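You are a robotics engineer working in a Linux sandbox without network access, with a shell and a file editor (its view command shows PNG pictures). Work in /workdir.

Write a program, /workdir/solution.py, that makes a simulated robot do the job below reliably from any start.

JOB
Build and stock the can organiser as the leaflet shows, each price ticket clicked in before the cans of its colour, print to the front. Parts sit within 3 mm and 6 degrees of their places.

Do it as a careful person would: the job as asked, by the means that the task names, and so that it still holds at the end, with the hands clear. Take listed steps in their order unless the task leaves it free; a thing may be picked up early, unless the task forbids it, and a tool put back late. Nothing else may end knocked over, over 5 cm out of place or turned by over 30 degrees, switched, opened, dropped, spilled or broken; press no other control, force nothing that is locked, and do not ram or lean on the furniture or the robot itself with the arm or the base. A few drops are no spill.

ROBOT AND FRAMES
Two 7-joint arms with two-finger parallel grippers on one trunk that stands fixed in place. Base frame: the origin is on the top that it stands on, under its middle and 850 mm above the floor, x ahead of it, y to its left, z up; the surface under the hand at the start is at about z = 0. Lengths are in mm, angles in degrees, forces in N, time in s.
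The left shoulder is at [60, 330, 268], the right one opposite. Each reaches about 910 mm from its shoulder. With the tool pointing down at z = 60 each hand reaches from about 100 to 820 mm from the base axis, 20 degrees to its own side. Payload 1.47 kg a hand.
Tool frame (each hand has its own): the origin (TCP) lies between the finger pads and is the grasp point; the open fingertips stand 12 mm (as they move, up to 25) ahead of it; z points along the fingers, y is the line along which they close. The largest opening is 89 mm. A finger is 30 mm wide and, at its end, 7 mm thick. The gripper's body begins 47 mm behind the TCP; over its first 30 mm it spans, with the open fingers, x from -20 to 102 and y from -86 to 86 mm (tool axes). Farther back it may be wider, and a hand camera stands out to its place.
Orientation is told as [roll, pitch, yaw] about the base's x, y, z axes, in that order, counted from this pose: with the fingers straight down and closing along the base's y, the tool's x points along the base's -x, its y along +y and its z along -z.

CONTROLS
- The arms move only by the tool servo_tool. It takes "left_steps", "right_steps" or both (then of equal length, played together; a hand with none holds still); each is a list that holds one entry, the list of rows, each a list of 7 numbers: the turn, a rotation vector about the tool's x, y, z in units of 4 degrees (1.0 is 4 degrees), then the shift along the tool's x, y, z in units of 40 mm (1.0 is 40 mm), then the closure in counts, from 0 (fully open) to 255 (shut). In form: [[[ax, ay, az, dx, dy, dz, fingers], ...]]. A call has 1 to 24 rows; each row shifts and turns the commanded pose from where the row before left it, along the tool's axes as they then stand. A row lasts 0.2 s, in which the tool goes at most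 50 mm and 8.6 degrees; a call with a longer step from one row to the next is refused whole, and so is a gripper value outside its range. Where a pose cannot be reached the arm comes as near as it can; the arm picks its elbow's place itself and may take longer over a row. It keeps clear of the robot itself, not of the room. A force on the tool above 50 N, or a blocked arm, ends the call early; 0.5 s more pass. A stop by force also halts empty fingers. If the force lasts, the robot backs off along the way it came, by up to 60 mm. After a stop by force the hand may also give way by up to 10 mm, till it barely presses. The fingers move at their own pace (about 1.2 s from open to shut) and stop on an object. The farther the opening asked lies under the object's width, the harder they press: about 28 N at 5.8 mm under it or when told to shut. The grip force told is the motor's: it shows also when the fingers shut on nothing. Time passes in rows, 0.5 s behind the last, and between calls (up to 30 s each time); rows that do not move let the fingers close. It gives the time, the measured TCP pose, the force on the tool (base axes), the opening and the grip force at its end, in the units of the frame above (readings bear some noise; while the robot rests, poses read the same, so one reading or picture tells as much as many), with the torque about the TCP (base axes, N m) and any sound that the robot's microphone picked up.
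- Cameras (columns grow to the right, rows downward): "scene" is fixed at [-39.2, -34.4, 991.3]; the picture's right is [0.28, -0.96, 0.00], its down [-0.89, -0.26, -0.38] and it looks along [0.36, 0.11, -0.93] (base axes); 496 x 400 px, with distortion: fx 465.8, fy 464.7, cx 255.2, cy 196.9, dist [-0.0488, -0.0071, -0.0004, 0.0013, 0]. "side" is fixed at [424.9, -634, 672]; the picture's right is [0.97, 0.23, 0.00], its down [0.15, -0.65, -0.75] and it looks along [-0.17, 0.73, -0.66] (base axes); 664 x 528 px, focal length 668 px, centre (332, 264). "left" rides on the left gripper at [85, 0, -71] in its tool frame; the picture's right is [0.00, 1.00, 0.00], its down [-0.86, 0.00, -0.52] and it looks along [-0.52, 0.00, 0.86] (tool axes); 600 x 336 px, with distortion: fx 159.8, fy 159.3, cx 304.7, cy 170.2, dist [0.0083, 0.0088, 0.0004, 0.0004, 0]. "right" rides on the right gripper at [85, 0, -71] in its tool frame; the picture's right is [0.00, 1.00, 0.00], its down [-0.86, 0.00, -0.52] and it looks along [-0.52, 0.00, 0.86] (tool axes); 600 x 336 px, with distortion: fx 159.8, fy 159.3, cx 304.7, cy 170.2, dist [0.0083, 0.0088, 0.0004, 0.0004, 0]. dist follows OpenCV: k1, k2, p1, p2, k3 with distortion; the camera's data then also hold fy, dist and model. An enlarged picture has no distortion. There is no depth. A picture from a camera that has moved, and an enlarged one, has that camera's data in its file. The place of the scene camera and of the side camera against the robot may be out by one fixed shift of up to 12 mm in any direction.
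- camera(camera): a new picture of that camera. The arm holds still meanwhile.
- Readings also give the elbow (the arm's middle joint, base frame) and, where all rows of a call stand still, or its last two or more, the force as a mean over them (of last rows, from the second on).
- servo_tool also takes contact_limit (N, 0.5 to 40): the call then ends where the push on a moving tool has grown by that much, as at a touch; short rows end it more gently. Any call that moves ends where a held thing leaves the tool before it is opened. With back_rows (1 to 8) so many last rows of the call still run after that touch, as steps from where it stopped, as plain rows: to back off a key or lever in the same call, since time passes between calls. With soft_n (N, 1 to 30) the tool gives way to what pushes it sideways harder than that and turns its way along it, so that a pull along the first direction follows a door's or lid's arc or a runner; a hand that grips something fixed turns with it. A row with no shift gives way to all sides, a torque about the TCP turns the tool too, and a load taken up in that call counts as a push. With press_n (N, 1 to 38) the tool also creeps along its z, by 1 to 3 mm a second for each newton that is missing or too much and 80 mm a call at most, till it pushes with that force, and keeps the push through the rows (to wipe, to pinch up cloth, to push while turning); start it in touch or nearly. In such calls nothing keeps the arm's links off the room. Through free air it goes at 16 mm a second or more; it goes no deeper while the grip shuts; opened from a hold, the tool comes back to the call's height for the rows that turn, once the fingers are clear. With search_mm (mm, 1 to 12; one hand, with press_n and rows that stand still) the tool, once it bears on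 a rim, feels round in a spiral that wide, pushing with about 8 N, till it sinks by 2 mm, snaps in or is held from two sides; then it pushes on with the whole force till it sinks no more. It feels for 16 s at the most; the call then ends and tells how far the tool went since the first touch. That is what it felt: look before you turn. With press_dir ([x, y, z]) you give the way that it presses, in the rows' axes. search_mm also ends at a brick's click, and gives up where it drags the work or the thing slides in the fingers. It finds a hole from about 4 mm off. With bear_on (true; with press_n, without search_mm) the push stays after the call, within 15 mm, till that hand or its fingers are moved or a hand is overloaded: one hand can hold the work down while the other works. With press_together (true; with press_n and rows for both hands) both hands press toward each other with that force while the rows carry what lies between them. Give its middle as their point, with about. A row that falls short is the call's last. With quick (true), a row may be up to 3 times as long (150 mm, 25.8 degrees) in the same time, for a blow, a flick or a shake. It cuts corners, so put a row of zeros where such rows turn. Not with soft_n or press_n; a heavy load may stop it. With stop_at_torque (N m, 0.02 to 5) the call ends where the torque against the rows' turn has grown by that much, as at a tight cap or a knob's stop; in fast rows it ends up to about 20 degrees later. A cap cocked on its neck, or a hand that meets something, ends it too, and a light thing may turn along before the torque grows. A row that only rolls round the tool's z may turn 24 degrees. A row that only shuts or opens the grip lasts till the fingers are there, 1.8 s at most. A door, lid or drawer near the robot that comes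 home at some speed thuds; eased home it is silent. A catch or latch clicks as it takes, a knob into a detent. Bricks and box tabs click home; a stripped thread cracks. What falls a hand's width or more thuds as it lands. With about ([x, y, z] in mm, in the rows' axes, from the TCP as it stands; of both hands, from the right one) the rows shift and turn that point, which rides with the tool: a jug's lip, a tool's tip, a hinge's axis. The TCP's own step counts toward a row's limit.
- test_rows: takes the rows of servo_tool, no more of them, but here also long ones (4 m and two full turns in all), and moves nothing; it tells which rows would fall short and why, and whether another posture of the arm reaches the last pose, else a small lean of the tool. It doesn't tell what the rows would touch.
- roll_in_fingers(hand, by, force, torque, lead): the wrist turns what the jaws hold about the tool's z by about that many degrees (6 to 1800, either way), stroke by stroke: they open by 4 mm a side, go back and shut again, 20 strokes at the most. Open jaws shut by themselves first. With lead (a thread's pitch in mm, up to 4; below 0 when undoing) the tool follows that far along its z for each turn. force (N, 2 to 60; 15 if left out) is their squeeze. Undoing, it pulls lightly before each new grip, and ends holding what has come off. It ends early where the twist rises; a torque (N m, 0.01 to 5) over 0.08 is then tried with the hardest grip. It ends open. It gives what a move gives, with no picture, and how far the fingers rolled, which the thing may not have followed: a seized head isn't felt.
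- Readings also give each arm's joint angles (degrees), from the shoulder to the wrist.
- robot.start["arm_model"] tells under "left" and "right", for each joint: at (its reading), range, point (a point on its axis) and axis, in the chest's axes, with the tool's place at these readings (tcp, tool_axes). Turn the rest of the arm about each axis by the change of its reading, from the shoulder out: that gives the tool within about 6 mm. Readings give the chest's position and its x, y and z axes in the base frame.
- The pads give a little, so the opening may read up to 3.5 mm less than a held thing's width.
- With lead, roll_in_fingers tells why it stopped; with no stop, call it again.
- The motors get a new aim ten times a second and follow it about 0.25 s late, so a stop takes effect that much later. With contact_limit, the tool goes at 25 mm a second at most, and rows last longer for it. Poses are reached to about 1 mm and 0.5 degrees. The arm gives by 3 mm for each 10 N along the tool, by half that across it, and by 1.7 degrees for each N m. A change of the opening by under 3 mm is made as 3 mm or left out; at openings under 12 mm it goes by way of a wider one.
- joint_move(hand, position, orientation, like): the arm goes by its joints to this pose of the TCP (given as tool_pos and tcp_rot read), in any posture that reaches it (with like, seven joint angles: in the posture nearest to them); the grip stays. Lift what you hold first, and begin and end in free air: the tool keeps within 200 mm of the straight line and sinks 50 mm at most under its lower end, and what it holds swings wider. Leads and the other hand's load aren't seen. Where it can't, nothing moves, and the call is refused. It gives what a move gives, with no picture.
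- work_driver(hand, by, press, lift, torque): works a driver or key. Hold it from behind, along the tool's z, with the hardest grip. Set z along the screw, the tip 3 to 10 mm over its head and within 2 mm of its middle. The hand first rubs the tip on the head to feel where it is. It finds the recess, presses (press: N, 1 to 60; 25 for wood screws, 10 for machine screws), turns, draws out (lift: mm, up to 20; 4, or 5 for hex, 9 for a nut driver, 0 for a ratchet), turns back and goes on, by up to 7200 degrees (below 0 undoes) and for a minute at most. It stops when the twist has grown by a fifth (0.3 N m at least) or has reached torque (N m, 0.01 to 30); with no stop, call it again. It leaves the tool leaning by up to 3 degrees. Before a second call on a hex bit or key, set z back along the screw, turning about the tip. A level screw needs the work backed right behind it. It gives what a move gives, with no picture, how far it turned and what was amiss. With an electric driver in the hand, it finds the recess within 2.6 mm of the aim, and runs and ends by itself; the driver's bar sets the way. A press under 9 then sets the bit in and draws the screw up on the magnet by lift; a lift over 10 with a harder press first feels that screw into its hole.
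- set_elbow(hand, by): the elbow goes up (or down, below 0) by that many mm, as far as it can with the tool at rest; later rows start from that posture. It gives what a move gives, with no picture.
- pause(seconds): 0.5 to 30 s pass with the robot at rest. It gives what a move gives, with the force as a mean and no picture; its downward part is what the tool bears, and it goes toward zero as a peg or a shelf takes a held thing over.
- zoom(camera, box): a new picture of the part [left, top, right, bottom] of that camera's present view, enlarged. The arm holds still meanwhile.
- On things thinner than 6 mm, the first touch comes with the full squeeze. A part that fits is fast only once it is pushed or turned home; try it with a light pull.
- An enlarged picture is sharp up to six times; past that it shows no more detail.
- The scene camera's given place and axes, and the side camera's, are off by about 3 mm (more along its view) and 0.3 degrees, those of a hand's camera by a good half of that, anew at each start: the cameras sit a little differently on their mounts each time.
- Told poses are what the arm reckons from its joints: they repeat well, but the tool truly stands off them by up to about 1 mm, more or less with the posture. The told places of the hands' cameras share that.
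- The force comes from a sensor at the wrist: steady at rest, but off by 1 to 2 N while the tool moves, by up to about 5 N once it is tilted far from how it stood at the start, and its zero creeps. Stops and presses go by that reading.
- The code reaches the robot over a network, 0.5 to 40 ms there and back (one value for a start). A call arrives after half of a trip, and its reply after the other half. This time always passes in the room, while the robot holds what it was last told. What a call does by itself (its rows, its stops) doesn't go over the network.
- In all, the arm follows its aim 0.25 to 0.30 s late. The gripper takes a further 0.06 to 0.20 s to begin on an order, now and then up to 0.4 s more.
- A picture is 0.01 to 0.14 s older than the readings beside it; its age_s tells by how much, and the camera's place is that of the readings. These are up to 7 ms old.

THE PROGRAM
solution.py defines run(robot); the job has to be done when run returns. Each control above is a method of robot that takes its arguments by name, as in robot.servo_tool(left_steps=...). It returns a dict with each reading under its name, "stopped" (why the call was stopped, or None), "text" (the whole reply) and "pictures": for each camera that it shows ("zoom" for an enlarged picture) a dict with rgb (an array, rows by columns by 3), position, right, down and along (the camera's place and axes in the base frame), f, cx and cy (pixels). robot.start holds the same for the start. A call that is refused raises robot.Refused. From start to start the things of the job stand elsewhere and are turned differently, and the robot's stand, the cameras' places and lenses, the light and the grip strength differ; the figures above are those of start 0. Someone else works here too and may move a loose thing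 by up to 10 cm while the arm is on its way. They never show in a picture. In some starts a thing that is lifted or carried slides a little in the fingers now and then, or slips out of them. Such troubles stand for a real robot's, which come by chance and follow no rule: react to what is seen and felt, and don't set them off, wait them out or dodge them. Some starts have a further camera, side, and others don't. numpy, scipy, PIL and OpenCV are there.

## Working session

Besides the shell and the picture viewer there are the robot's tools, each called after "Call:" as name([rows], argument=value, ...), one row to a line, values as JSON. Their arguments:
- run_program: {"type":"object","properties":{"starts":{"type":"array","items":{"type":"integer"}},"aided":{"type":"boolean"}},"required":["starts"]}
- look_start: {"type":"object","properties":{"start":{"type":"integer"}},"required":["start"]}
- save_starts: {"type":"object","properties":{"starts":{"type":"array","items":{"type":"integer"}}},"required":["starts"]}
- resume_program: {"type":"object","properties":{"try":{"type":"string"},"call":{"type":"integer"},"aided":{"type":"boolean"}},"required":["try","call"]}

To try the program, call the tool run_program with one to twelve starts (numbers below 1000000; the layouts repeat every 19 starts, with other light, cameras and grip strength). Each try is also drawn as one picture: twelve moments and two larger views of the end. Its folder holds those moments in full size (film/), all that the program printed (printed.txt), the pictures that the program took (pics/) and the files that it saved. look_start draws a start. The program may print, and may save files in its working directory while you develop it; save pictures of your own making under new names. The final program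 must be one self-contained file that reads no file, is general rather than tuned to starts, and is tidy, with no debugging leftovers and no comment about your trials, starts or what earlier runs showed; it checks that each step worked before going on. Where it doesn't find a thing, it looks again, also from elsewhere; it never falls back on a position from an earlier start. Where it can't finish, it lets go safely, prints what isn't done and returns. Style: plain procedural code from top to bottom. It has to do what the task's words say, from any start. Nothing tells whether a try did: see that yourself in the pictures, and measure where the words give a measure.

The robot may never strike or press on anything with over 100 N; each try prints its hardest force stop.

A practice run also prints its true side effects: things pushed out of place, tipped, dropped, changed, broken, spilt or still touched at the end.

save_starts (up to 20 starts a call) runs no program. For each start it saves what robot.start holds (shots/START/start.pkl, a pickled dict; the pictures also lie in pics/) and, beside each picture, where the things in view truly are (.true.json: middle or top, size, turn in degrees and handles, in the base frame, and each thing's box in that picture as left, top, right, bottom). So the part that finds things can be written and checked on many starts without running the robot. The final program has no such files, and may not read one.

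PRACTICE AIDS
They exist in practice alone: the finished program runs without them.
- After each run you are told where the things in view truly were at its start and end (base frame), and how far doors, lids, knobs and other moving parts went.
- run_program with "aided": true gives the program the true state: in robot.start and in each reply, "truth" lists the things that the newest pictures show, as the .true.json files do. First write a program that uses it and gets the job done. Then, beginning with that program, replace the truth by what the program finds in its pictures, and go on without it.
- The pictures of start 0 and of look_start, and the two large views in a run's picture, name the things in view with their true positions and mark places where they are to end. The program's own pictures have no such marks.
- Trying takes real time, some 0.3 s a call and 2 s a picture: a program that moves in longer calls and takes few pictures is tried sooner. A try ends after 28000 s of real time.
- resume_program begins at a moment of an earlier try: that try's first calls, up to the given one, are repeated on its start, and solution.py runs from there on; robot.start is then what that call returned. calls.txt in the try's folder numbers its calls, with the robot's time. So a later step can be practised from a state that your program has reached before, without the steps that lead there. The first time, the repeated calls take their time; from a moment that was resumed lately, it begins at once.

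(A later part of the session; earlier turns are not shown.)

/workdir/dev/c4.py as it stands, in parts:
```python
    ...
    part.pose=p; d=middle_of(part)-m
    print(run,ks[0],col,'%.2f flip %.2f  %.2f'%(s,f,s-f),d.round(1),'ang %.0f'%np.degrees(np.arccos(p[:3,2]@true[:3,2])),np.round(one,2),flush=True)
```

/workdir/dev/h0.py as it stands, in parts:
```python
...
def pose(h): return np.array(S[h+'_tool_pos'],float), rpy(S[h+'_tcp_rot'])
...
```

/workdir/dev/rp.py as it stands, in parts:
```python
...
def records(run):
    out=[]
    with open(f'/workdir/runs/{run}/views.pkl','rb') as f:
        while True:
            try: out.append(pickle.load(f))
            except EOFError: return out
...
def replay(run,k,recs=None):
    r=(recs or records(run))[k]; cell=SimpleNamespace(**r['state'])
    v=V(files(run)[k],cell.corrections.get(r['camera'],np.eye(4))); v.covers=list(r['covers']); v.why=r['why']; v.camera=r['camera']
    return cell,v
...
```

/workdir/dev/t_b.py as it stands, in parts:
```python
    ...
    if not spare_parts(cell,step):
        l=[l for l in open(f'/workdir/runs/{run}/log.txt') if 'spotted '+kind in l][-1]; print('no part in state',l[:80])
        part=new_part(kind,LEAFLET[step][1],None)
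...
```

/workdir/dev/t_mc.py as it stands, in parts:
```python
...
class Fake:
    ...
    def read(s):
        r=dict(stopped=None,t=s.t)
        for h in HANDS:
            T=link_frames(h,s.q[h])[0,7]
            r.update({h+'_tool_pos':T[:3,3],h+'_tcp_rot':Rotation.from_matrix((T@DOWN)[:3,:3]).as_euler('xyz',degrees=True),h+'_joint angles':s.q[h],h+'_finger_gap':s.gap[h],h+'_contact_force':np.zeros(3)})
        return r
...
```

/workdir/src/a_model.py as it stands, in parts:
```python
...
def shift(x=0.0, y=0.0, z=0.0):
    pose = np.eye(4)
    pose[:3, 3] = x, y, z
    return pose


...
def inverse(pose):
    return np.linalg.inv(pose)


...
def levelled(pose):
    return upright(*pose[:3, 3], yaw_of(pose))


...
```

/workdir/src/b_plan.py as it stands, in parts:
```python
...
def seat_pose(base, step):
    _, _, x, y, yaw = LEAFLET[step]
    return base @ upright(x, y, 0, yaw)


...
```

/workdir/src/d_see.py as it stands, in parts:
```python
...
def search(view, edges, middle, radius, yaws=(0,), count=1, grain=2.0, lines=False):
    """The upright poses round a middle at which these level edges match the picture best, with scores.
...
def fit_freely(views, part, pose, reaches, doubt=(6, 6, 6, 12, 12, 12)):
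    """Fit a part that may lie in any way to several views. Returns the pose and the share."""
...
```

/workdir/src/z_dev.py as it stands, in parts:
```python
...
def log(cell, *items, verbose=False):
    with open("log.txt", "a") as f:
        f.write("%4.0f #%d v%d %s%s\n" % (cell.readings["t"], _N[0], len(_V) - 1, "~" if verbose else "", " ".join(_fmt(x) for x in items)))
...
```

View /workdir/v/a.png

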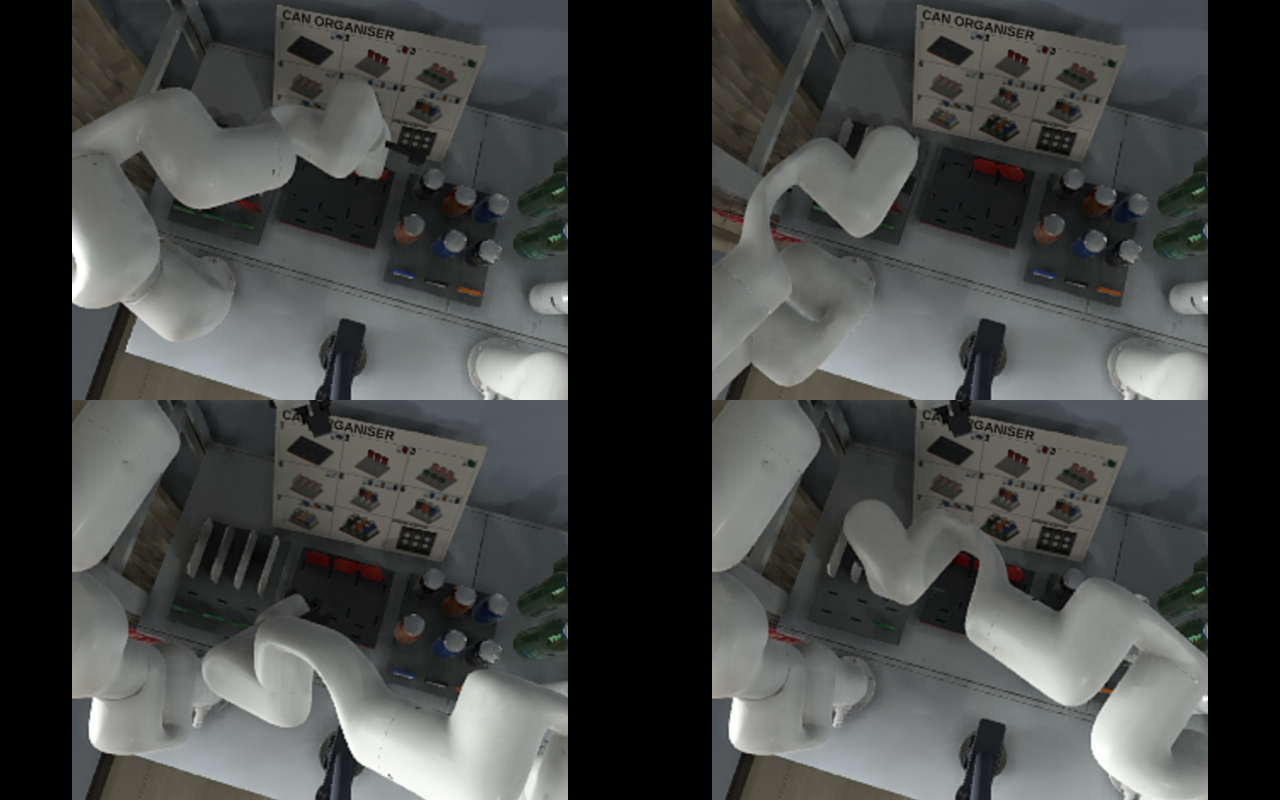

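```bash
cd /workdir && awk '/^#9[2-9] |^#10[0-2] /{p=1} /^#103 /{p=0} p' runs/041_start109/replies.txt | grep -avE "^right_|chest|elbow|joint" | cut -c1-330
```

```text
#92 servo_tool {'left_steps': [[[-0.0008467310426226688, -3.4943855228594696e-16, 0.0031600432714020484, -0.002497755995746642, 0.007986135425646523, -0.0006692717019504357, 255], [7.982151748146616e-19, -1.096264467428635e-16, 1.2169541169475336e-18, -0.15744825243736654, -4.736951571734001e-16, 0.5876048776591826, 255], [7.982
t: 100.5
left_tool_pos: [394.6, 37.1, 124.9]
left_tcp_rot: [0.0, 14.9, 89.4]
left_contact_force: [0.0, -0.1, -0.3]
left_wrist_torque: [0.02, -0.01, 0.0]
left_finger_gap: 4.1
left_finger_force: 25.7
#93 servo_tool {'left_steps': [[[1.995537937036654e-19, -2.7406611685715875e-17, 3.042385292368834e-19, -0.02588190451025207, -1.1842378929335003e-16, 0.09659258262890687, 255], [1.995537937036654e-19, -2.7406611685715875e-17, 3.042385292368834e-19, -0.02588190451025207, -1.184218938875034e-16, 0.09659258262890687, 255], [1.9955
t: 102.3
left_tool_pos: [395.3, 37.5, 108.5]
left_tcp_rot: [0.1, 14.8, 89.5]
left_contact_force: [0.0, 0.0, 0.4]
left_wrist_torque: [0.0, 0.0, -0.01]
left_finger_gap: 4.1
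left_finger_force: 25.7
stopped in row 7 (left hand): the force on the tool changed by as much as was asked; the commanded pose now lies on the row's line, as far along as the tool got
#94 servo_tool {'left_steps': [[[-2.5309625216796958e-18, 3.937157573099794e-17, 9.284038782802422e-18, 0.01596535987098684, 0.00010546401781112991, -0.06042636975303779, 255]]]}
t: 103.1
left_tool_pos: [395.2, 37.7, 110.7]
left_tcp_rot: [0.1, 14.9, 89.5]
left_contact_force: [0.2, -0.2, -0.4]
left_wrist_torque: [0.01, 0.02, -0.01]
left_finger_gap: 4.1
left_finger_force: 25.8
#95 servo_tool {'left_steps': [[[-3.6156607452567083e-19, 5.624510818713991e-18, 1.3262912546860603e-18, 1.0776134385676832e-05, -0.024999928814982093, -4.078596950896392e-05, 255], [-3.6156607452567083e-19, 5.624510818713991e-18, 1.3262912546860603e-18, 1.077613438567683e-05, -0.024999928814982093, -4.078596950896392e-05, 255],
t: 105.1
left_tool_pos: [401.9, 38.1, 111.4]
left_tcp_rot: [0.1, 14.9, 89.5]
left_contact_force: [-0.1, 0.2, -0.3]
left_wrist_torque: [-0.02, -0.02, -0.01]
left_finger_gap: 4.1
left_finger_force: 26.1
#96 servo_tool {'left_steps': [[[-1.2654812608398479e-18, 1.968578786549897e-17, 4.642019391401211e-18, -3.7716470349979935e-05, 0.08749975085243733, 0.0001427508932813737, 255], [-1.2654812608398479e-18, 1.968578786549897e-17, 4.642019391401211e-18, -3.771647034997991e-05, 0.08749975085243733, 0.0001427508932813737, 255], [-2.5
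t: 106.2
left_tool_pos: [394.7, 37.1, 108.8]
left_tcp_rot: [0.1, 14.9, 89.5]
left_contact_force: [0.3, -0.1, -0.2]
left_wrist_torque: [0.0, -0.01, -0.01]
left_finger_gap: 4.1
left_finger_force: 25.2
#97 servo_tool {'left_steps': [[[0.0, 0.0, 0.0, 0.0, 0.0, 0.0, 255], [0.0, 0.0, 0.0, 0.0, 0.0, 0.0, 255]]], 'press_dir': [-0.25713279315469606, -0.0016866435833651217, 0.9663746074467638], 'press_n': 12, 'search_mm': 4}
t: 123.4
left_tool_pos: [395.5, 37.7, 108.1]
left_tcp_rot: [-0.2, 14.8, 88.0]
left_contact_force: [-0.3, 3.7, 7.4]
left_mean force: [-0.36, 0.62, 7.55]
left_wrist_torque: [0.19, -0.01, 0.0]
left_finger_gap: 4.1
left_finger_force: 25.7
the left tool went since the first touch: [0.0, 0.7, -0.5]
#98 servo_tool {'left_steps': [[[1.482265032933075e-17, -2.1197701269804552e-16, -4.8859056445708494e-17, 0.015965359870987062, -0.0002109277143546251, -0.060426093649095236, 255]]]}
t: 124.1
left_tool_pos: [394.5, 37.1, 108.3]
left_tcp_rot: [-0.2, 14.6, 88.9]
left_contact_force: [-0.3, 2.3, 4.7]
left_wrist_torque: [0.1, 0.07, -0.01]
left_finger_gap: 4.1
left_finger_force: 25.6
#99 servo_tool {'left_steps': [[[2.1175214756186787e-18, -3.0282430385435074e-17, -6.979865206529784e-18, -2.155223594539584e-05, -0.024999715260795644, 8.157144205373104e-05, 255], [2.1175214756186787e-18, -3.0282430385435074e-17, -6.979865206529784e-18, -2.1552235945395826e-05, -0.024999715260795644, 8.157144205373104e-05, 255
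t: 126.4
left_tool_pos: [398.6, 36.1, 108.2]
left_tcp_rot: [0.7, 15.0, 89.0]
left_contact_force: [-1.9, 0.7, 2.8]
left_wrist_torque: [0.04, 0.16, 0.01]
left_finger_gap: 4.1
left_finger_force: 25.8
stopped in row 7 (left hand): the force on the tool changed by as much as was asked; the commanded pose now lies on the row's line, as far along as the tool got
#100 servo_tool {'left_steps': [[[0.16071120664013727, -0.05105262970808633, 0.24137474626838498, -0.02179553165471342, 0.0790106842069747, -0.06699639229864793, 255], [1.482265032933075e-17, -2.1197701269804552e-16, -4.8859056445708494e-17, -0.015965359870986885, 0.00021092771435604618, 0.060426093649095236, 255]]]}
t: 127.4
left_tool_pos: [395.5, 37.9, 108.1]
left_tcp_rot: [-1.0, 15.1, 87.8]
left_contact_force: [-1.2, -0.1, 3.0]
left_wrist_torque: [-0.06, 0.1, 0.0]
left_finger_gap: 4.1
left_finger_force: 25.5
#101 servo_tool {'left_steps': [[[1.482265032933075e-17, -2.1197701269804552e-16, -4.8859056445708494e-17, 0.0031930719741975365, -4.218554286978815e-05, -0.012085218729819047, 255]]]}
t: 128.1
left_tool_pos: [395.5, 37.7, 108.1]
left_tcp_rot: [-0.9, 15.0, 87.8]
left_contact_force: [-0.9, 0.1, 2.5]
left_wrist_torque: [-0.02, 0.1, -0.01]
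left_finger_gap: 4.1
left_finger_force: 26.3
#102 servo_tool {'left_steps': [[[0.0, 0.0, 0.0, 0.0, 0.0, 0.0, 209]]]}
t: 129.3
left_tool_pos: [395.5, 38.1, 106.8]
left_tcp_rot: [-0.9, 15.0, 87.8]
left_contact_force: [0.2, 0.4, -0.2]
left_mean force: [-0.2, 0.1, 0.47]
left_wrist_torque: [-0.07, 0.03, -0.01]
left_finger_gap: 16.1
left_finger_force: 0.0
```

```bash
cd /workdir && cat dev/rp.py && cat src/d_see.py | sed -n 1,330p
```

```text
import sys,json,glob,pickle,time,os
import numpy as np
sys.path.insert(0,'/workdir')
exec(''.join(open(f).read() for f in sorted(glob.glob('/workdir/src/[a-e]_*.py'))))
_d=open('/workdir/src/z_dev.py').read()
exec(_d[:_d.index('def log(')]+_d[_d.index('def heard('):_d.index('_N = [0]')])
QUIET=[False]
def log(cell,*items,verbose=False):
    if not QUIET[0]: print(' '.join(_fmt(x) for x in items))
from dev.u import load,SH
from mont import mont
np.set_printoptions(suppress=True,precision=2,linewidth=200)
def files(run): return sorted(glob.glob(f'/workdir/runs/{run}/pics/*_zoom.png'),key=lambda f:int(os.path.basename(f).split('_')[0]))
def records(run):
    out=[]
    with open(f'/workdir/runs/{run}/views.pkl','rb') as f:
        while True:
            try: out.append(pickle.load(f))
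            except EOFError: return out
def V(f,corr=np.eye(4)):
    p=load(f); v=as_view(p,corr); v.rgb=p['rgb']; v.calibrated=not np.allclose(corr,np.eye(4)); return v
def replay(run,k,recs=None):
    r=(recs or records(run))[k]; cell=SimpleNamespace(**r['state'])
    v=V(files(run)[k],cell.corrections.get(r['camera'],np.eye(4))); v.covers=list(r['covers']); v.why=r['why']; v.camera=r['camera']
    return cell,v
def draw(view,items,zoom=1,gamma=.7):
    im=cv2.resize((255*(view.rgb/255.)**gamma).astype('u1'),None,fx=zoom,fy=zoom,interpolation=cv2.INTER_CUBIC)
    for pts,col in items:
        for u,v in project(view,pts):
            if abs(u)<5000 and abs(v)<5000: cv2.circle(im,(int(((u+.5)*zoom-.5)*16),int(((v+.5)*zoom-.5)*16)),12,col,-1,cv2.LINE_AA,4)
    return im
def outline(view,part): return transform(part.pose,part_edges(view,part.pose,part.kind,part.colour)[:,:3])
def things(cell):
    t=cell.readings.get('truth') or []
    return t['things'] if isinstance(t,dict) else t
def recal(run,R):
    out={}
    for h in HANDS:
        ks=[k for k,r in enumerate(R) if r['why']=='calibrate' and r['camera']==h][-2:]
        cv=[replay(run,k,R) for k in ks]; cell=cv[-1][0]
        pose,_=fit_base(cell,cv[-1][1],cell.base,(9,3,1.2))
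        out[h]=camera_correction([v for _,v in cv],upright(*pose[:2,3],18,yaw_of(pose)),empty_slots(cell))
    return out
def replay2(run,k,R,corr):
    cell,v=replay(run,k,R)
    if v.camera in corr: v.pose=v.pose@inverse(cell.corrections.get(v.camera,np.eye(4)))@corr[v.camera]
    return cell,v


# ---------------------------------------------------------------------------------------------
# Seeing

# How far a thing may be out, along and about its own axes: one that stands level, and a fallen can.
LEVEL, ROUND = (9, 9, 0, 0, 0, 9), (6, 6, 6, 12, 12, 0)


def camera_pose(picture):
    pose = shift(*picture["position"])
    pose[:3, :3] = np.transpose([picture["right"], picture["down"], picture["along"]])
    return pose


def as_view(picture, correction):
    """A picture with its colour cast and exposure evened out, and the camera that took it."""
    image = picture["rgb"].astype(np.float32)
    pixels = image.reshape(-1, 3)[::7] + 1
    cast = np.median(pixels / pixels.mean(1, keepdims=True), 0)
    image = image / cast
    return SimpleNamespace(image=(image / np.median(pixels.mean(1))).astype(np.float32),
                           pose=camera_pose(picture) @ correction, f=picture["f"],
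                           centre=np.array([picture["cx"], picture["cy"]]), covers=[])


def project(view, points):
    seen = transform(inverse(view.pose), points)
    return seen[..., :2] / np.maximum(seen[..., 2:], 1e-3) * view.f + view.centre


def sample(image, pixels):
    """The image's values at these places (rows by columns by 2), NaN outside of it."""
    pixels = np.clip(pixels, -99, 9999).astype(np.float32)
    return cv2.remap(image, pixels[..., 0], pixels[..., 1], cv2.INTER_LINEAR,
                     borderMode=cv2.BORDER_CONSTANT, borderValue=(np.nan,) * 3)


def hidden(view, points):
    """Which points have something known between them and the camera."""
    covered = np.zeros(len(points), bool)
    for item in view.covers:
        size = item.half + (item.radius, item.radius, 0)
        start = transform(item.inward, points)
        way = transform(item.inward, [view.pose[:3, 3]]) - start + 1e-9
        a, b = (-size - start) / way, (size - start) / way
        enter, leave = np.minimum(a, b).max(1), np.maximum(a, b).min(1)
        if item.radius > 0:
            pace = np.linalg.norm(way[:, :2], axis=1)
            nearest = -(start * way)[:, :2].sum(1) / pace ** 2
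            miss = np.linalg.norm((start + nearest[:, None] * way)[:, :2], axis=1)
            chord = np.sqrt(np.maximum(item.radius ** 2 - miss ** 2, 0)) / pace
            enter, leave = np.maximum(enter, nearest - chord), np.minimum(leave, nearest + chord)
        covered |= (np.maximum(enter, 0.01) < leave) & (enter < 1)
    return covered


def edge_points(corners, colour, spacing):
    """Points along a closed outline: each row holds the place, the direction, and the colour inside."""
    rows = []
    for a, b in zip(corners, np.roll(corners, -1, 0)):
        length = np.linalg.norm(b - a)
        count = int(max(length / spacing, 3))
        for share in (np.arange(count) + 1) / (count + 1):
            rows.append([*(a + share * (b - a)), *((b - a) / length), *TINTS[colour]])
    return np.array(rows)


def silhouette(view, pose, corners, colour, spacing):
    """Edge points round a convex body as this view shows it, in the body's frame."""
    pixels = project(view, transform(pose, corners)).astype(np.float32)
    hull = cv2.convexHull(pixels, clockwise=False, returnPoints=False)[:, 0]
    return edge_points(corners[hull], colour, spacing)


def rectangle(width, depth, z=0.0):
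    """Corners in the order that the edge points of an outline seen from above need."""
    return np.array([(-1, -1, 0), (-1, 1, 0), (1, 1, 0), (1, -1, 0)]) * (width / 2, depth / 2, 0) + (0, 0, z)


def facing(view, pose):
    """How squarely the camera faces the front of a part, from -1 (its back) to 1."""
    sight = transform(inverse(pose), [view.pose[:3, 3]])[0]
    return -sight[1] / np.linalg.norm(sight)


def can_edges(view, pose, colour):
    """Edge points round as much of a fallen can's sleeve and of its bare ends as this view shows."""
    x, y, _ = transform(inverse(pose), [view.pose[:3, 3]])[0]
    half_round = np.arccos(min(SIZES["can"][0] / 2 / np.hypot(x, y), 0.9))
    angles = np.arctan2(y, x) + np.linspace(half_round, -half_round, 6)
    foot, heel, hem, shoulder, neck, rim = (
        np.c_[radius * np.cos(angles), radius * np.sin(angles), np.full(6, z)] for z, radius in CAN_RINGS)
    sleeve = edge_points(np.r_[hem, shoulder[-1:], neck[::-1], shoulder[:1]], colour, 4)
    whole = edge_points(np.r_[foot, heel[-1:], rim[::-1], heel[:1]], "white", 4)
    return np.r_[sleeve, whole[(whole[:, 2] < heel[0, 2]) | (whole[:, 2] == rim[0, 2])]]


def part_edges(view, pose, kind, colour):
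    """Edge points round a part, with its tabs if it has fallen, and round its label."""
    if kind == "can":
        return can_edges(view, pose, colour)
    width, thickness, height = SIZES[kind]
    cut = CORNER_CUTS[kind]
    corners = np.r_[rectangle(width, thickness), rectangle(width, thickness, height - cut),
                    rectangle(width - 2 * cut, thickness, height)]
    edges = silhouette(view, pose, corners, colour, 4)
    for tab in TABS[kind] if pose[2, 2] < 0.8 else ():
        corners = np.r_[rectangle(TAB_WIDTH, 4), rectangle(TAB_WIDTH, 4, -TAB_DEPTH)] + (tab, 0, 0)
        edges = np.r_[edges, silhouette(view, pose, corners, colour, 3)]
        edges = edges[(np.abs(edges[:, 0] - tab) > TAB_WIDTH / 2 + 1) | (np.abs(edges[:, 2]) > 0.5)]
    if kind == "ticket" and facing(view, pose) > 0.15:
        return np.r_[edges, edge_points(LABEL, "white", 3)]
    return edges


def base_edges(view, pose, slots):
    body = np.r_[rectangle(*BASE_SIZE[:2]), rectangle(*BASE_SIZE[:2], -BASE_SIZE[2])]
    rows = [edge_points(transform(slot, rectangle(*SLOT_SIZE)), "black", 5) for slot in slots]
    return np.concatenate([silhouette(view, pose, body, "black", 10)] + rows)


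def measure_edges(view, pose, edges, reach):
    """Find each edge point in the picture, up to so many mm from where the pose puts it.

    Returns the points that are in view, their normals in the picture, where they were found
    along these normals, and how distinct they are.
    """
    points = transform(pose, edges[:, :3])
    pixels = project(view, points)
    along = project(view, transform(pose, edges[:, :3] + edges[:, 3:6])) - pixels
    along /= np.linalg.norm(along, axis=1, keepdims=True) + 1e-9
    normals = along[:, ::-1] * (1, -1)
    scale = view.f / np.linalg.norm(pose[:3, 3] - view.pose[:3, 3])
    span = max(reach * scale, 2.0)
    offsets = np.arange(-np.ceil(span) - 2, np.ceil(span) + 2.1, 0.5)
    lines = pixels[:, None] + offsets[:, None] * normals[:, None]
    colours = sum(sample(view.image, lines + side * along[:, None]) for side in (-1, 0, 1)) / 3
    tint = (colours * edges[:, None, 6:]).sum(2)
    usable = np.isfinite(tint).all(1) & ~hidden(view, points)
    if not usable.any():
        return edges[:0, :3], normals[:0], offsets[:0], offsets[:0]
    tint, brightness = tint[usable], colours[usable].mean(2)
    fall = cv2.GaussianBlur(tint[:, :-4] - tint[:, 4:], (5, 1), 1)
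    offsets, rows = offsets[2:-2], np.arange(len(fall))
    best = np.argmax((fall * (1 - 0.5 * (offsets / offsets[-1]) ** 2))[:, 1:-1], 1) + 1
    before, peak, after = fall[rows, best - 1], fall[rows, best], fall[rows, best + 1]
    fine = np.clip(0.5 * (before - after) / np.minimum(before - 2 * peak + after, -1e-6), -1, 1)
    found = (pixels * normals).sum(1)[usable] + offsets[best] + 0.5 * fine
    contrast = peak / (brightness[rows, best + 2] + 0.15)
    return edges[usable, :3], normals[usable], found, np.clip((contrast - 0.04) / 0.12, 0, 1)


def edge_errors(view, pose, measured):
    points, normals, found, _ = measured
    return (project(view, transform(pose, points)) * normals).sum(1) - found


def fit_pose(views, pose, edges_of, doubt=LEVEL, reaches=(5, 2.5, 1.2)):
    """Shift and turn a pose until the edges lie on those in the pictures.

    The doubt says how far the pose may be out along and about each of its own axes.
    Returns the pose and the share of the edge points in view that agree with it.
    """
    scale = np.mean([view.f / np.linalg.norm(pose[:3, 3] - view.pose[:3, 3]) for view in views])
    values, fitted = np.zeros(7), pose

    def errors_at(trial):
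        return np.concatenate([edge_errors(view, trial, some) for view, some in zip(views, measured)])

    def residuals(trial):
        # The last unknown is how much blur and glare make the outline swell.
        errors = errors_at(pose @ nudge(trial[:6] * doubt)) / scale + 0.6 * np.tanh(trial[6] / 2)
        return np.r_[np.arcsinh(errors * 8 / reach) * reach / 8 * weights, 0.7 * trial]

    for reach in reaches:
        measured = [measure_edges(view, fitted, edges_of(view, fitted), reach) for view in views]
        weights = np.concatenate([some[3] for some in measured])
        if weights.sum() < 8:
            return pose, 0.0
        values = least_squares(residuals, values).x
        fitted = pose @ nudge(values[:6] * doubt)
    return fitted, np.mean((np.abs(errors_at(fitted)) < max(0.7 * scale, 0.8)) & (weights > 0.2))


def camera_correction(views, base, slots):
    """How a camera sits on its mount, from views of the base between which the hand has turned."""
    values = np.zeros(12)
    told = [view.pose for view in views]
    for reach in (6, 3, 1.2):
        pose = base @ nudge(values[6:])
        measured = [measure_edges(view, pose, base_edges(view, pose, slots), reach) for view in views]

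        def residuals(trial):
            errors = [trial * (0.3, 0.3, 0.3, 3, 3, 3, 0, 0, 3, 3, 3, 0)]
            for view, start, some in zip(views, told, measured):
                view.pose = start @ nudge(trial[:6])
                errors.append(edge_errors(view, base @ nudge(trial[6:]), some) * some[3])
            return np.concatenate(errors)

        values = least_squares(residuals, values, loss="soft_l1", f_scale=reach / 4).x
    return nudge(values[:6])


def carried(pose, edges):
    return np.c_[transform(pose, edges[:, :3]), edges[:, 3:6] @ pose[:3, :3].T, edges[:, 6:]]


def top_edges(kind, colour):
    """Edge points round the top face of a plate or ticket."""
    width, thickness, height = SIZES[kind]
    return edge_points(rectangle(width - 2 * CORNER_CUTS[kind], thickness, height), colour, 3)


def rim_edges(radii):
    """Edge points on circles round the lid of a can."""
    return np.array([(radius * np.cos(angle), radius * np.sin(angle), SIZES["can"][2],
                      np.sin(angle), -np.cos(angle), 0, *TINTS["white"])
                     for radius in radii for angle in np.radians(np.arange(0, 360, 3))])


def search(view, edges, middle, radius, yaws=(0,), count=1, grain=2.0, lines=False):
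    """The upright poses round a middle at which these level edges match the picture best, with scores.

    With lines, it does not matter which side of an edge is the brighter one.
    """
    def directions(x, y):
        return np.stack([x * x - y * y, 2 * x * y] if lines else [x, y], -1)

    extent = int(np.linalg.norm(edges[:, :2], axis=1).max() / grain) + 2
    span = int(radius / grain)
    grid = np.arange(-span - extent, span + extent + 1) * grain
    plane = np.dstack([*np.meshgrid(grid, grid), np.zeros((len(grid),) * 2)]) + middle
    blur = max(0.3 * grain * view.f / np.linalg.norm(view.pose[:3, 3] - middle), 0.7)
    smooth = cv2.GaussianBlur(view.image, (0, 0), blur)
    layers = []
    for level in np.unique(edges[:, [2, 6, 7, 8]], axis=0):
        colours = sample(smooth, project(view, plane + (0, 0, level[0])))
        tint = (colours @ level[1:]).astype(np.float32)
        x, y = cv2.Sobel(tint, -1, 1, 0) / 4, cv2.Sobel(tint, -1, 0, 1) / 4
        size = np.hypot(x, y) + (0.04 + 0.1 * colours.mean(2)) * (0.25 if lines else 1)
        slope = np.nan_to_num(directions(x / size, y / size))
        layers.append((slope, edges[(edges[:, [2, 6, 7, 8]] == level).all(1)]))
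    scores = np.zeros((len(yaws), 2 * span + 1, 2 * span + 1), np.float32)
    for score, yaw in zip(scores, yaws):
        for slope, some in layers:
            some = carried(turn("z", yaw), some)
            columns, rows = np.round(some[:, :2].T / grain).astype(int) + extent
            stencil = np.zeros((2 * extent + 1, 2 * extent + 1, 2), np.float32)
            np.add.at(stencil, (rows, columns), directions(some[:, 4], -some[:, 3]))
            score += cv2.matchTemplate(slope, stencil, cv2.TM_CCORR) / len(edges)
    best, found = scores.max(0), []
    for _ in range(count):
        row, column = np.unravel_index(np.argmax(best), best.shape)
        place = middle + grain * np.array([column - span, row - span, 0])
        found.append((upright(*place, yaws[np.argmax(scores[:, row, column])]), best[row, column]))
        best[max(row - 12, 0):row + 13, max(column - 12, 0):column + 13] = -1
    return found


def fit_can(view, pose, reach=6):
    """Find a standing can by its lid, whose pull tab also tells how it is turned. Returns pose and score."""
    rim = rim_edges(RIM_RADII)
    lid = np.r_[rim, edge_points(rectangle(*PULL_TAB[0]) + PULL_TAB[1], "white", 0.2)]
    (pose, _), = search(view, rim, pose[:3, 3], reach, grain=0.4, lines=True)
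    (pose, _), = search(view, lid, pose[:3, 3], 3, np.arange(0, 360, 4), grain=0.6, lines=True)
    return search(view, lid, pose[:3, 3], 1.3, yaw_of(pose) + np.arange(-4, 5), grain=0.3, lines=True)[0]


def surface_colours(view, pose, points, normals):
    """The colours at those points of a body's surface that face the camera."""
    world = transform(pose, points)
    sight = view.pose[:3, 3] - world
    in_front = (sight * (normals @ pose[:3, :3].T)).sum(1) > 0.12 * np.linalg.norm(sight, axis=1)
    colours = sample(view.image, project(view, world)[None])[0]
    return colours[in_front & np.isfinite(colours).all(1) & ~hidden(view, world)]


def ring_colours(view, pose, heights):
    """The colours round a can at these heights, as far as the view shows them."""
    rows = np.array([(r * np.cos(a), r * np.sin(a), z, np.cos(a), np.sin(a), 0.5 * (z > 100))
                     for z, r in zip(heights, np.interp(heights, (97, 103), (26.5, 25.3)))
                     for a in np.radians(np.arange(0, 360, 6))])
    return surface_colours(view, pose, rows[:, :3], rows[:, 3:])


def warmth(colours):
    return (colours[:, 0] - colours[:, 2]) / (colours.sum(1) + 0.3)


def colour_name(colours):
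    """Which of the lanes' colours most of these are, or None if they are too few."""
    if len(colours) < 15:
        return None
    typical = np.median(warmth(colours))
    return "orange" if typical > 0.12 else "blue" if typical < -0.1 else "black"


def can_colour(view, pose):
    """The colour of a standing can's shoulder and side, or None if it is none of the three."""
    colours = ring_colours(view, pose, (103, 97, 88, 78, 68))
    if len(colours) < 15:
        return None
    low, high = np.percentile(warmth(colours), (30, 70))
    view.note = (round(low, 2), round(high, 2), round(np.percentile(colours.mean(1), 30), 2), len(colours))  # DEV
    if high > 0.12:
        return "orange"
    if low < -0.08:
        return "blue"
    return "black" if np.percentile(colours.mean(1), 30) < 0.6 else None


def ticket_colour(view, pose):
    """The colour of a ticket's top, or None if that is hidden."""
    top = np.array([(x, y, SIZES["ticket"][2]) for x in range(-18, 19, 2) for y in (-1, 0, 1)])
    return colour_name(surface_colours(view, pose, top, np.tile((0, 0, 1), (len(top), 1))))


def shows_print(view, pose):
    """Whether the face of a ticket that the camera sees bears the white price label."""
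    side = -np.sign(facing(view, pose))
    points = np.array([(x, 4 * side, z) for x in range(-18, 19, 2) for z in range(8, 25, 2)])
    top = np.array([(x, 0, SIZES["ticket"][2]) for x in range(-18, 19, 2)])
    face = surface_colours(view, pose, points, np.tile((0, side, 0), (len(points), 1)))
    edge = surface_colours(view, pose, top, np.tile((0, 0, 1), (len(top), 1)))
    if len(face) < 30 or len(edge) < 5 or abs(facing(view, pose)) < 0.15:
        return None
    view.note = (np.percentile(face.min(1), 70), np.median(edge.min(1)))  # DEV
    return np.percentile(face.min(1), 70) > 1.5 * np.median(edge.min(1))
```

```bash
cd /workdir && export OMP_NUM_THREADS=1 OPENBLAS_NUM_THREADS=1 && cat > dev/t_raised.py <<'E'
from dev.rp import *
import re
QUIET[0]=True
for run in sys.argv[1:]:
    run=os.path.basename(run)
    try: R=records(run)
    except Exception: continue
    L=open(f'/workdir/runs/{run}/log.txt',errors='ignore').read().splitlines()
    out=[]
    for a,b in zip(L,L[1:]):
        if ' seen <' in a and ' check ' in b:
            k=int(re.search(r' v(\d+) ',a).group(1))
            xyz=np.array(re.search(r'seen <(\S+) (\S+) ([^|]+)\|',a).groups(),float)
            cell,v=replay(run,k,R)
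            part=min([p for p in cell.parts if p.step is not None],key=lambda p:np.linalg.norm(p.pose[:3,3]-xyz))
            if part.kind=='can': continue
            f=[fit_freely([v],part,shift(z=z)@levelled(part.pose),(5,2.5,1.2),(9,9,0,3,0,9)) for z in (0,10)]
            rel=[(inverse(seat_pose(cell.base,part.step))@p)[:3,3] for p,_ in f]
            if f[1][1]>f[0][1]-0.02 or abs(rel[0][0])>1.2: print(run,k,part.kind,'%.2f %.2f'%(f[0][1],f[1][1]),rel[0],rel[1])
            out.append(1)
    print(run,len(out),'views',flush=True)
E
(python3 dev/t_raised.py runs/041_* > /tmp/r1.txt 2>&1 &) ; PYTHONPATH=$PYTHONPATH:/workdir python3 dev/t_raised.py runs/038_* 2>&1 | tail -50
```

```text
038_start304 38 low stop 1.00 1.00 [-0.25 -0.27  0.  ] [ 7.57 -0.28 10.  ]
038_start304 11 views
038_start305 14 views
038_start306 14 views
038_start307 27 tall stop 0.85 0.90 [-0.62 -0.17  0.  ] [ 5.67 -0.09 10.  ]
038_start307 56 tall stop 0.86 0.85 [ 3.02 -0.4   0.32] [ 3.47  0.61 10.34]
038_start307 58 tall stop 0.86 0.84 [ 3.09 -0.7   0.21] [ 2.42  0.62 10.21]
038_start307 19 views
038_start308 30 tall stop 0.97 0.97 [-0.43  0.12  0.  ] [ 5.4  0.2 10. ]
038_start308 39 tall stop 0.89 0.88 [ 0.59 -0.69  0.  ] [ 6.83 -0.5  10.01]
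038_start308 15 views
038_start309 30 tall stop 0.97 0.97 [ 0.07 -0.16  0.  ] [ 5.97 -0.02 10.  ]
038_start309 13 views
038_start310 30 tall stop 0.98 0.98 [ 0.09 -0.09  0.  ] [ 5.78 -0.17 10.  ]
038_start310 15 views
038_start311 11 views
038_start312 29 tall stop 0.98 0.98 [-0.16 -0.06  0.  ] [ 5.7  -0.19 10.  ]
038_start312 38 tall stop 0.89 0.98 [0.36 0.01 0.  ] [ 7.61  1.33 10.01]
038_start312 44 divider 1.00 0.89 [-1.74 -0.48  0.  ] [-1.09 -0.52 10.  ]
038_start312 15 views
038_start313 28 low stop 1.00 0.81 [-1.5  -2.55  0.  ] [-1.07 -2.29 10.  ]
038_start313 34 low stop 1.00 0.88 [1.58 0.8  0.  ] [-2.46  0.94 10.  ]
038_start313 16 views
038_start314 50 tall stop 0.75 0.78 [-2.03 -0.09  0.08] [-6.9  -0.16 10.08]
038_start314 54 tall stop 0.88 0.84 [ 2.31 -1.13  0.23] [ 1.47  0.44 10.22]
038_start314 18 views
038_start322 13 views
```

```bash
cd /workdir && cat /tmp/r1.txt; grep -aE "v(5[3-9]) " runs/038_start307/log.txt | cut -c1-200; grep -aE "v(4[7-9]|5[0-5]) " runs/038_start314/log.txt | cut -c1-200; sed -n 330,546p src/d_see.py
```

```text
041_start102 10 views
041_start106 32 tall stop 1.00 0.98 [-0.45  0.04  0.  ] [ 5.4  -0.03 10.  ]
041_start106 44 divider 1.00 0.89 [-1.39 -0.96  0.  ] [-0.65 -0.35 10.  ]
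041_start106 17 views
041_start107 39 tall stop 0.97 0.97 [-0.06  0.18  0.14] [ 6.44  0.25 10.15]
041_start107 97 tall stop 0.88 0.88 [-0.6  0.3  0. ] [ 1.99  0.96 10.  ]
041_start107 16 views
041_start108 39 tall stop 0.94 0.95 [-3.19  0.02  0.  ] [-6.12 -0.05 10.  ]
041_start108 15 views
041_start109 27 tall stop 0.81 0.83 [-6.3   0.25  0.  ] [-0.08 -0.1  10.  ]
041_start109 10 views
041_start110 25 tall stop 0.97 0.97 [-0.46 -0.3   0.  ] [ 5.5  -0.43 10.  ]
041_start110 10 views
041_start111 27 tall stop 0.98 0.98 [-2.6   0.27  0.  ] [-5.47  0.42 10.  ]
041_start111 14 views
041_start112 40 divider 0.94 0.93 [-0.26  0.51  0.  ] [ 1.38  0.43 10.  ]
041_start112 16 views
041_start113 24 tall stop 0.45 0.52 [0.11 1.93 0.  ] [ 1.43  2.38 10.  ]
041_start113 63 tall stop 0.56 0.73 [0.86 4.38 0.  ] [-2.51  5.96 10.  ]
041_start113 75 tall stop 0.60 0.73 [ 0.59 -0.43  0.1 ] [ 1.89  0.43 10.18]
041_start113 76 divider 0.37 0.87 [ 3.77 -0.7   0.03] [ 2.59  0.7  10.09]
041_start113 98 divider 0.40 0.79 [1.61 0.28 0.01] [ 2.36  0.94 10.07]
041_start113 18 views
041_start114 25 tall stop 0.98 0.98 [-0.51  0.56  0.  ] [-6.3   0.63 10.  ]
041_start114 10 views
041_start122 27 tall stop 0.98 0.98 [ 5.39 -0.74  0.  ] [ 6.38 -0.09 10.  ]
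041_start122 33 tall stop 0.50 0.52 [-1.53  1.78  0.2 ] [-3.4   0.65 10.18]
041_start122 12 views
041_start123 36 low stop 1.00 0.94 [2.42 0.13 0.  ] [ 0.97  0.16 10.  ]
041_start123 14 views
 380 #294 v53   seen <391.4 253.7 18.1|-88.0> 0.81 (0.50 0.24) 0.14 
 380 #294 v53   check <0.4 0.3 0.1|-0.2> 0.45 0.12
 383 #297 v54 inspect 0.85 (6.9 7.5 0.09 0.64 -1.6 0.60 -0.02 -0.08 0.14 0.30)
 388 #300 v55 inspect 0.84 (8.9 7.4 0.16 0.02 -0.06 0.05 -0.33 0.13 -0.03 0.46)
 390 #301 v55 suspect 2
 391 #303 v56   seen <388.7 319.4 18.1|-88.0> 1.0 (0.85 6.2) 5.8 
 391 #303 v56   check <0.8 0.0 0.1|-0.0> 3.9 7.6
 391 #303 v56 RIGHTING 2
 400 #308 v56   pushed (-10.6 -0.61 -0.70) (0.40 0.30 0.20)
 407 #314 v57   seen <389.0 319.4 18.1|-88.0> 0.81 (0.94 0.09) 0.07 
 407 #314 v57   check <0.8 0.4 0.1|-0.0> 0.92 0.29
 409 #315 v57 suspect 1
 410 #317 v58   seen <392.7 187.6 18.0|-88.1> 1.0 (0.59 5.9) 5.9 
 410 #317 v58   check <0.7 -0.5 0.0|-0.1> 3.5 7.3
 410 #317 v58 RIGHTING 1
 422 #321 v58   pushed (-10.7 -0.29 -0.50) (0.20 0.30 0.20)
 428 #326 v59   seen None 0.76 False False 
 308 #246 v47   seen <305.0 307.5 18.0|-2.5> 0.93 (0.43 0.29) 0.28 
 308 #246 v47   check <0.3 0.3 0.0|0.1> 0.35 0.02
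 308 #246 v47    slide 0 28.0
 308 #246 v47    slide 25 21.3
 314 #251 v48   seen <354.3 205.3 18.0|-92.3> 0.95 (0.58 1.2) 0.28 
 317 #253 v48 ~  reached 0.09 (0.50 0.60 0.00)
 319 #254 v48 ~  grip 3.9 (-1.4 0.20 -0.10)
 319 #254 v48 ~  grip 3.9 (-1.4 0.20 -0.10)
 323 #255 v48   slid (26.8 0.70 -0.20) (-12.5 0.60 7.2)
 324 #256 v48 ~  let go (-1.7 0.30 0.40)
 328 #260 v49   base <317.8 208.5 18.0|-2.1> moved (1.1 0.53) 0.59
 329 #262 v50   seen <379.7 206.1 18.0|-92.5> 0.97 (0.47 4.2) 3.9 
 329 #262 v50   check <0.2 -0.0 0.0|-0.4> 2.5 5.0
 329 #262 v50 RIGHTING 0
 337 #267 v50   pushed (-10.7 0.25 0.40) (-0.20 0.10 0.00)
 344 #273 v51   seen <379.7 206.4 18.0|-92.3> 0.89 (0.19 0.51) 0.43 
 344 #273 v51   check <-0.2 -0.1 0.0|-0.3> 0.39 -0.63
 347 #276 v52 inspect 0.78 (6.0 5.9 -0.68 0.63 0.74 0.46 0.14 -0.51 -0.62 -0.17)
 352 #279 v53 inspect 0.80 (8.1 7.2 0.09 -0.02 -0.43 -0.53 -0.14 0.50 -0.46 0.11)
 355 #280 v53 suspect 2
 356 #282 v54   seen <380.8 270.0 18.2|-92.2> 0.88 (2.7 6.6) 6.4 
 356 #282 v54   check <2.3 -1.1 0.2|-0.1> 3.8 7.2
 356 #282 v54 RIGHTING 2
 365 #287 v54   pushed (-11.7 0.03 -0.00) (-0.10 0.00 -0.20)
 373 #293 v55   seen None 0.82 False False 


def covered_by(view, parts):
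    """The same view, in which these parts are known to hide what lies behind them."""
    blocks = [part_block(part, -3 if part.kind == "can" else -1) for part in parts]
    return imagine(view, covers=view.covers + blocks)


def look(cell, camera, pose=None, size=None):
    """An enlarged view that takes in a box standing on a pose, or else all that the camera sees."""
    lens = cell.robot.start["pictures"][camera]
    frame = np.array(lens["rgb"].shape[1::-1])
    low, high = np.zeros(2), frame
    if camera in HANDS:
        call(cell, "pause", seconds=0.5)
    if pose is not None:
        mount = tool_pose(cell, camera) @ cell.mounts[camera] if camera in HANDS else camera_pose(lens)
        sight = SimpleNamespace(pose=mount, f=lens["f"], centre=(lens["cx"], lens["cy"]))
        corners = transform(pose, np.r_[rectangle(*size[:2]), rectangle(*size)])
        pixels = np.clip(project(sight, corners), 0, frame)
        half = max(np.max(np.ptp(pixels, axis=0) / frame), 0.17) * frame / 2
        middle = np.clip((pixels.min(0) + pixels.max(0)) / 2, half, frame - half)
        low, high = middle - half, middle + half
    reply = call(cell, "zoom", camera=camera, box=[int(value) for value in (*low, *high)])
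    view = as_view(reply["pictures"]["zoom"], cell.corrections.get(camera, np.eye(4)))
    view.calibrated = camera in cell.corrections
    for hand in HANDS:
        tool, gap = tool_pose(cell, hand), reading(cell, hand, "finger_gap")
        view.covers += [block(tool @ shift(0, side * (gap / 2 + 8), -50), (30, 15, 50 + fingertip(gap)))
                        for side in (-1, 1)] + [block(tool @ shift(z=-200), (44, 120, 160))]
    return covered_by(view, cell.parts)


def group_edges(view, pose, members):
    """Edge points of several parts, each given with its pose in the frame of the group."""
    return np.concatenate([np.zeros((0, 9))] + [
        carried(local, part_edges(view, pose @ local, part.kind, part.colour)) for part, local in members])


def empty_slots(cell):
    taken = [part.step for part in cell.parts]
    return [seat_pose(np.eye(4), step) @ shift(tab)
            for step, (kind, *_) in enumerate(LEAFLET) if step not in taken for tab in TABS[kind]]


def fit_base(cell, view, pose, reaches=(5, 2.5, 1.2)):
    """Fit the base, with the plates that stand in it."""
    members = [(part, seat_pose(np.eye(4), part.step)) for part in cell.parts
               if part.step is not None and part.kind != "can"]

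    def edges_of(_, trial):
        return np.r_[base_edges(view, trial, empty_slots(cell)), group_edges(view, trial, members)]

    level = upright(*pose[:2, 3], BASE_SIZE[2], yaw_of(pose))
    pose, _ = fit_pose([view], level, edges_of, reaches=reaches[:2])
    # Until a camera has been calibrated, it may be out along its line of sight.
    pose, share = fit_pose([view], pose, edges_of, (9, 9, 0 if view.calibrated else 1.5, 0, 0, 9), reaches[1:])
    return upright(*pose[:2, 3], BASE_SIZE[2], yaw_of(pose)), share


def fit_parts(view, pose, parts, doubt=LEVEL, reaches=(5, 2.5, 1.2)):
    """Fit parts that keep their places to each other. Returns the move that does it, and the share."""
    members = [(part, inverse(pose) @ part.pose) for part in parts]
    fitted, share = fit_pose([view], pose, lambda _, trial: group_edges(view, trial, members), doubt, reaches)
    return fitted @ inverse(pose), share


def fit_freely(views, part, pose, reaches, doubt=(6, 6, 6, 12, 12, 12)):
    """Fit a part that may lie in any way to several views. Returns the pose and the share."""
    middle = shift(z=SIZES[part.kind][2] / 2)

    def edges_of(view, trial):
        return carried(inverse(middle), part_edges(view, trial @ inverse(middle), part.kind, part.colour))

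    fitted, share = fit_pose(views, pose @ middle, edges_of, doubt, reaches)
    return fitted @ inverse(middle), share


def slope_field(views, colour, twins, axes):
    """At each point of a grid, the way in which the views show the colour to grow, leaving out its twins."""
    grid = np.stack(np.meshgrid(*axes, indexing="ij"), -1)
    field = np.zeros(grid.shape, np.float32)
    for view in views:
        image = cv2.GaussianBlur(view.image, (0, 0), 1.5)
        for twin in twins:
            width, thickness, height = np.add(SIZES[twin.kind], (3, 3, 1.5))
            corners = transform(twin.pose, np.r_[rectangle(width, thickness), rectangle(width, thickness, height)])
            cv2.fillConvexPoly(image, cv2.convexHull(project(view, corners).astype(np.int32)), (np.nan,) * 3)
        colours = sample(image, project(view, grid).reshape(len(grid), -1, 2)).reshape(grid.shape)
        tint = colours @ TINTS[colour]
        slope = np.stack(np.gradient(tint if colour == "black" else np.maximum(tint, 0)), -1)
        size = np.linalg.norm(slope, axis=3) + 0.02 + 0.05 * colours.mean(3)
        field += np.nan_to_num(slope / size[..., None]) / len(views)
    return field


def search_freely(views, part, twins, middle, radius=130, grain=2.5):
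    """Poses round a middle at which the outline of a plate or ticket, lying in any way, matches the views."""
    low = np.r_[middle[:2] - radius, -5]
    axes = [np.arange(start, start + span, grain) for start, span in zip(low, (2 * radius, 2 * radius, 115))]
    sharp = slope_field(views, part.colour, twins, axes)
    fields = {blur: gaussian_filter(sharp, np.array([blur, blur, blur, 0]) / grain) for blur in (4, 3, 2, 1.4, 1)}
    centre = shift(z=SIZES[part.kind][2] / 2)
    edges = carried(inverse(centre), edge_points(profile(part.kind), part.colour, SIZES[part.kind][0] / 7))
    inward = np.cross(edges[:, 3:6], (0, 1, 0))
    rng, found = np.random.default_rng(0), []

    def scores(poses, field):
        places = np.clip((transform(poses, edges[:, :3]) - low) / grain + 0.5, 0, np.subtract(field.shape[:3], 1))
        slopes = field[tuple(np.moveaxis(places.astype(int), 2, 0))]
        return ((slopes @ poses[:, :3, :3]) * inward).sum(2).mean(1)

    def scatter(count, distance, degrees):
        moves = np.tile(np.eye(4), (count, 1, 1))
        moves[:, :3, :3] = Rotation.from_rotvec(np.radians(rng.normal(0, degrees, (count, 3)))).as_matrix()
        moves[:, :3, 3] = rng.normal(0, distance, (count, 3))
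        return moves

    # Many random poses for each way to lie: flat, on its side or head, anyhow, or high up. The best are improved.
    for lie, spread, highest in ((turn("x", 90), 9, 22), (turn("y", 90), 1, 18), (turn("y", 180), 1, 18),
                                 (np.eye(4), 150, 22), (turn("x", 90), 14, 80)):
        poses = np.array([turn("z", yaw) @ lie for yaw in range(360)])[rng.integers(0, 360, 70000)]
        poses = poses @ scatter(len(poses), 0, spread)
        poses[:, 2, 3] = rng.uniform(0, highest, len(poses)) - transform(poses, edges[:, :3])[..., 2].min(1)
        poses[:, :2, 3] = middle[:2] + rng.uniform(-radius, radius, (len(poses), 2)) * 0.85
        for count, (blur, field) in zip((1800, 800, 300, 150, 100), fields.items()):
            poses = poses[np.argsort(-scores(poses, field))[:count]]
            for _ in range(5):
                trials = np.tile(poses, (5, 1, 1)) @ scatter(5 * count, 0.6 * blur, min(1.6 * blur, spread))
                trials = np.r_[poses, trials]
                poses = trials[scores(trials, field).reshape(6, count).argmax(0) * count + np.arange(count)]
        enough = len(found) + 3
        for pose in poses[np.argsort(-scores(poses, sharp))]:
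            distinct = all(apart(pose, item)[0] > 6 or pose[:3, 2] @ item[:3, 2] < 0.96 for item in found)
            found += [pose] * (distinct and len(found) < enough)
    return [pose @ inverse(centre) for pose in found]


def is_clear(cell, part):
    """Whether the middle of a part's top is well away from all that is known."""
    top = transform(part.pose, [(0, 0, SIZES[part.kind][2])])
    return gaps(obstacles(cell), top[None], np.zeros(1)).min() > 16


def is_vacant(cell, kind, pose):
    """Whether a part at this pose would lie outside of the furniture and the known parts."""
    width, thickness, height = SIZES[kind]
    points = list(product(np.linspace(-0.4, 0.4, 5) * width, (0,), np.linspace(0.2, 0.8, 3) * height))
    blocks = furniture_blocks(cell, -thickness) + [part_block(part) for part in cell.parts]
    room = gaps(blocks, transform(pose, points)[:, None], np.zeros(1))
    return np.median(room.min(1)) > 2.5


def spot_part(cell, views, part, middle):
    """The pose in which these views show a plate or ticket round a middle, however it lies, or None."""
    poses = search_freely(views, part, [item for item in cell.parts if item.colour == part.colour], middle)
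    for view, z in zip(views, (CARRIER_TOP, CARRIER_TOP + TAB_DEPTH) * 2):
        standing = search(view, top_edges(part.kind, part.colour), np.r_[middle[:2], z], 130, range(0, 180, 3), 5)
        poses += [pose for pose, _ in standing if all(apart(pose, item.pose)[0] > 22 for item in cell.parts)][:2]
    spins = (0, 180) if part.kind == "ticket" else (0,)
    fits = [fit_freely(views, part, pose @ turn("z", spin), (2, 1.2))
            for pose in poses + [part.pose] if is_vacant(cell, part.kind, pose) for spin in spins]
    fits.sort(key=lambda fit: -fit[1])
    fits += [fit_freely(views, part, pose, (5, 2.5, 1.2)) for pose in [fit[0] for fit in fits[:4]] + [part.pose]]
    pose, share = max((fit for fit in fits if is_vacant(cell, part.kind, fit[0])),
                      key=lambda fit: fit[1], default=(part.pose, 0))
    log(cell, "spotted", part.kind, part.colour, pose, share, "tilt", np.degrees(np.arccos(pose[2, 2])), truth(cell, part, pose), [fit[1] for fit in fits])  # DEV
    return pose if share > 0.48 else None


def may_be_can(cell, views, colour, pose):
    """Whether a fallen can has room at this pose, and the views show a sleeve of its colour there."""
    foot, sleeve = (np.concatenate([ring_colours(view, pose, heights) for view in views])
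                    for heights in ((11, 14), (22, 36, 44, 52, 60)))
    ground = obstacles(imagine(cell, anchor=None, parts=[]))
    sunk = gaps(ground, transform(pose[None], [(0, 0, SIZES["can"][2] / 2)]), np.zeros(1)).min() < 10
    if sunk or colour_name(sleeve) != colour or not is_vacant(cell, "can", pose):
        return False
    # An empty lane looks much like a black can, but for the bright foot.
    return colour != "black" or len(foot) > 15 and np.median(foot.min(1)) > 1.8 * np.median(sleeve.min(1))


def spot_fallen_can(cell, views, part, middle):
    """The pose in which these views show a can that lies or leans round a middle, or None."""
    centre = shift(z=(CAN_RINGS[2][0] + CAN_RINGS[4][0]) / 2)
    lie = turn("y", 90) @ inverse(centre)
    edges = carried(lie, can_edges(SimpleNamespace(pose=shift(z=1e4)), lie, part.colour))
    edges[:, 2] = 22 * (edges[:, 2] > 11)
    fits = [(pose @ lie, score) for view, z in product(views, (27, 43, 65, 95))
            for pose, score in search(view, edges, np.r_[middle[:2], z], 130, range(0, 360, 8), 3, grain=3)]

    def best(count):
        likely = [fit for fit in fits if may_be_can(cell, views, part.colour, fit[0])]
        return sorted(likely, key=lambda fit: -fit[1])[:count]

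    # The likeliest poses are improved, at last also with the two ends changed over.
    for count, ways, reaches in ((24, (0,), (8, 4, 2)), (5, (0, 180), (6, 3, 1.5)), (2, (0, 180), (3, 1.2))):
        fits = [fit_freely(views, part, pose @ centre @ turn("y", way) @ inverse(centre), reaches, ROUND)
                for pose, _ in best(count) for way in ways]
    fits = best(2)  # DEV
    log(cell, "fallen can", part.colour, [(middle_of(imagine(part, pose=pose)), tilt_of(pose), share, truth(cell, part, pose), [can_colour(view, pose) for view in views]) for pose, share in fits], verbose=True)  # DEV
    cell.last_fits = fits  # DEV
    return next((pose for pose, share in best(1) if share > 0.47), None)


def spot_can(cell, views, part, middle):
    """The pose in which these views show a can round a middle, standing or fallen, or None."""
    rim, best, highest = rim_edges(RIM_RADII[::2]), None, 0.35
    for view, z in product(views[:2], (0, CARRIER_TOP)):
        for pose, _ in search(view, rim, np.r_[middle[:2], z], 130, count=8, grain=1.5, lines=True):
            colours = [can_colour(some, pose) for some in views]
            if colours.count(part.colour) > 1 and is_clear(cell, imagine(part, pose=pose)):
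                score = np.mean([search(some, rim, pose[:3, 3], 2, grain=1, lines=True)[0][1] for some in views])
                log(cell, "can spotted", pose, score, colours, verbose=True)  # DEV
                if score > highest:
                    best, highest = pose, score
    return spot_fallen_can(cell, views, part, middle) if best is None else best
```

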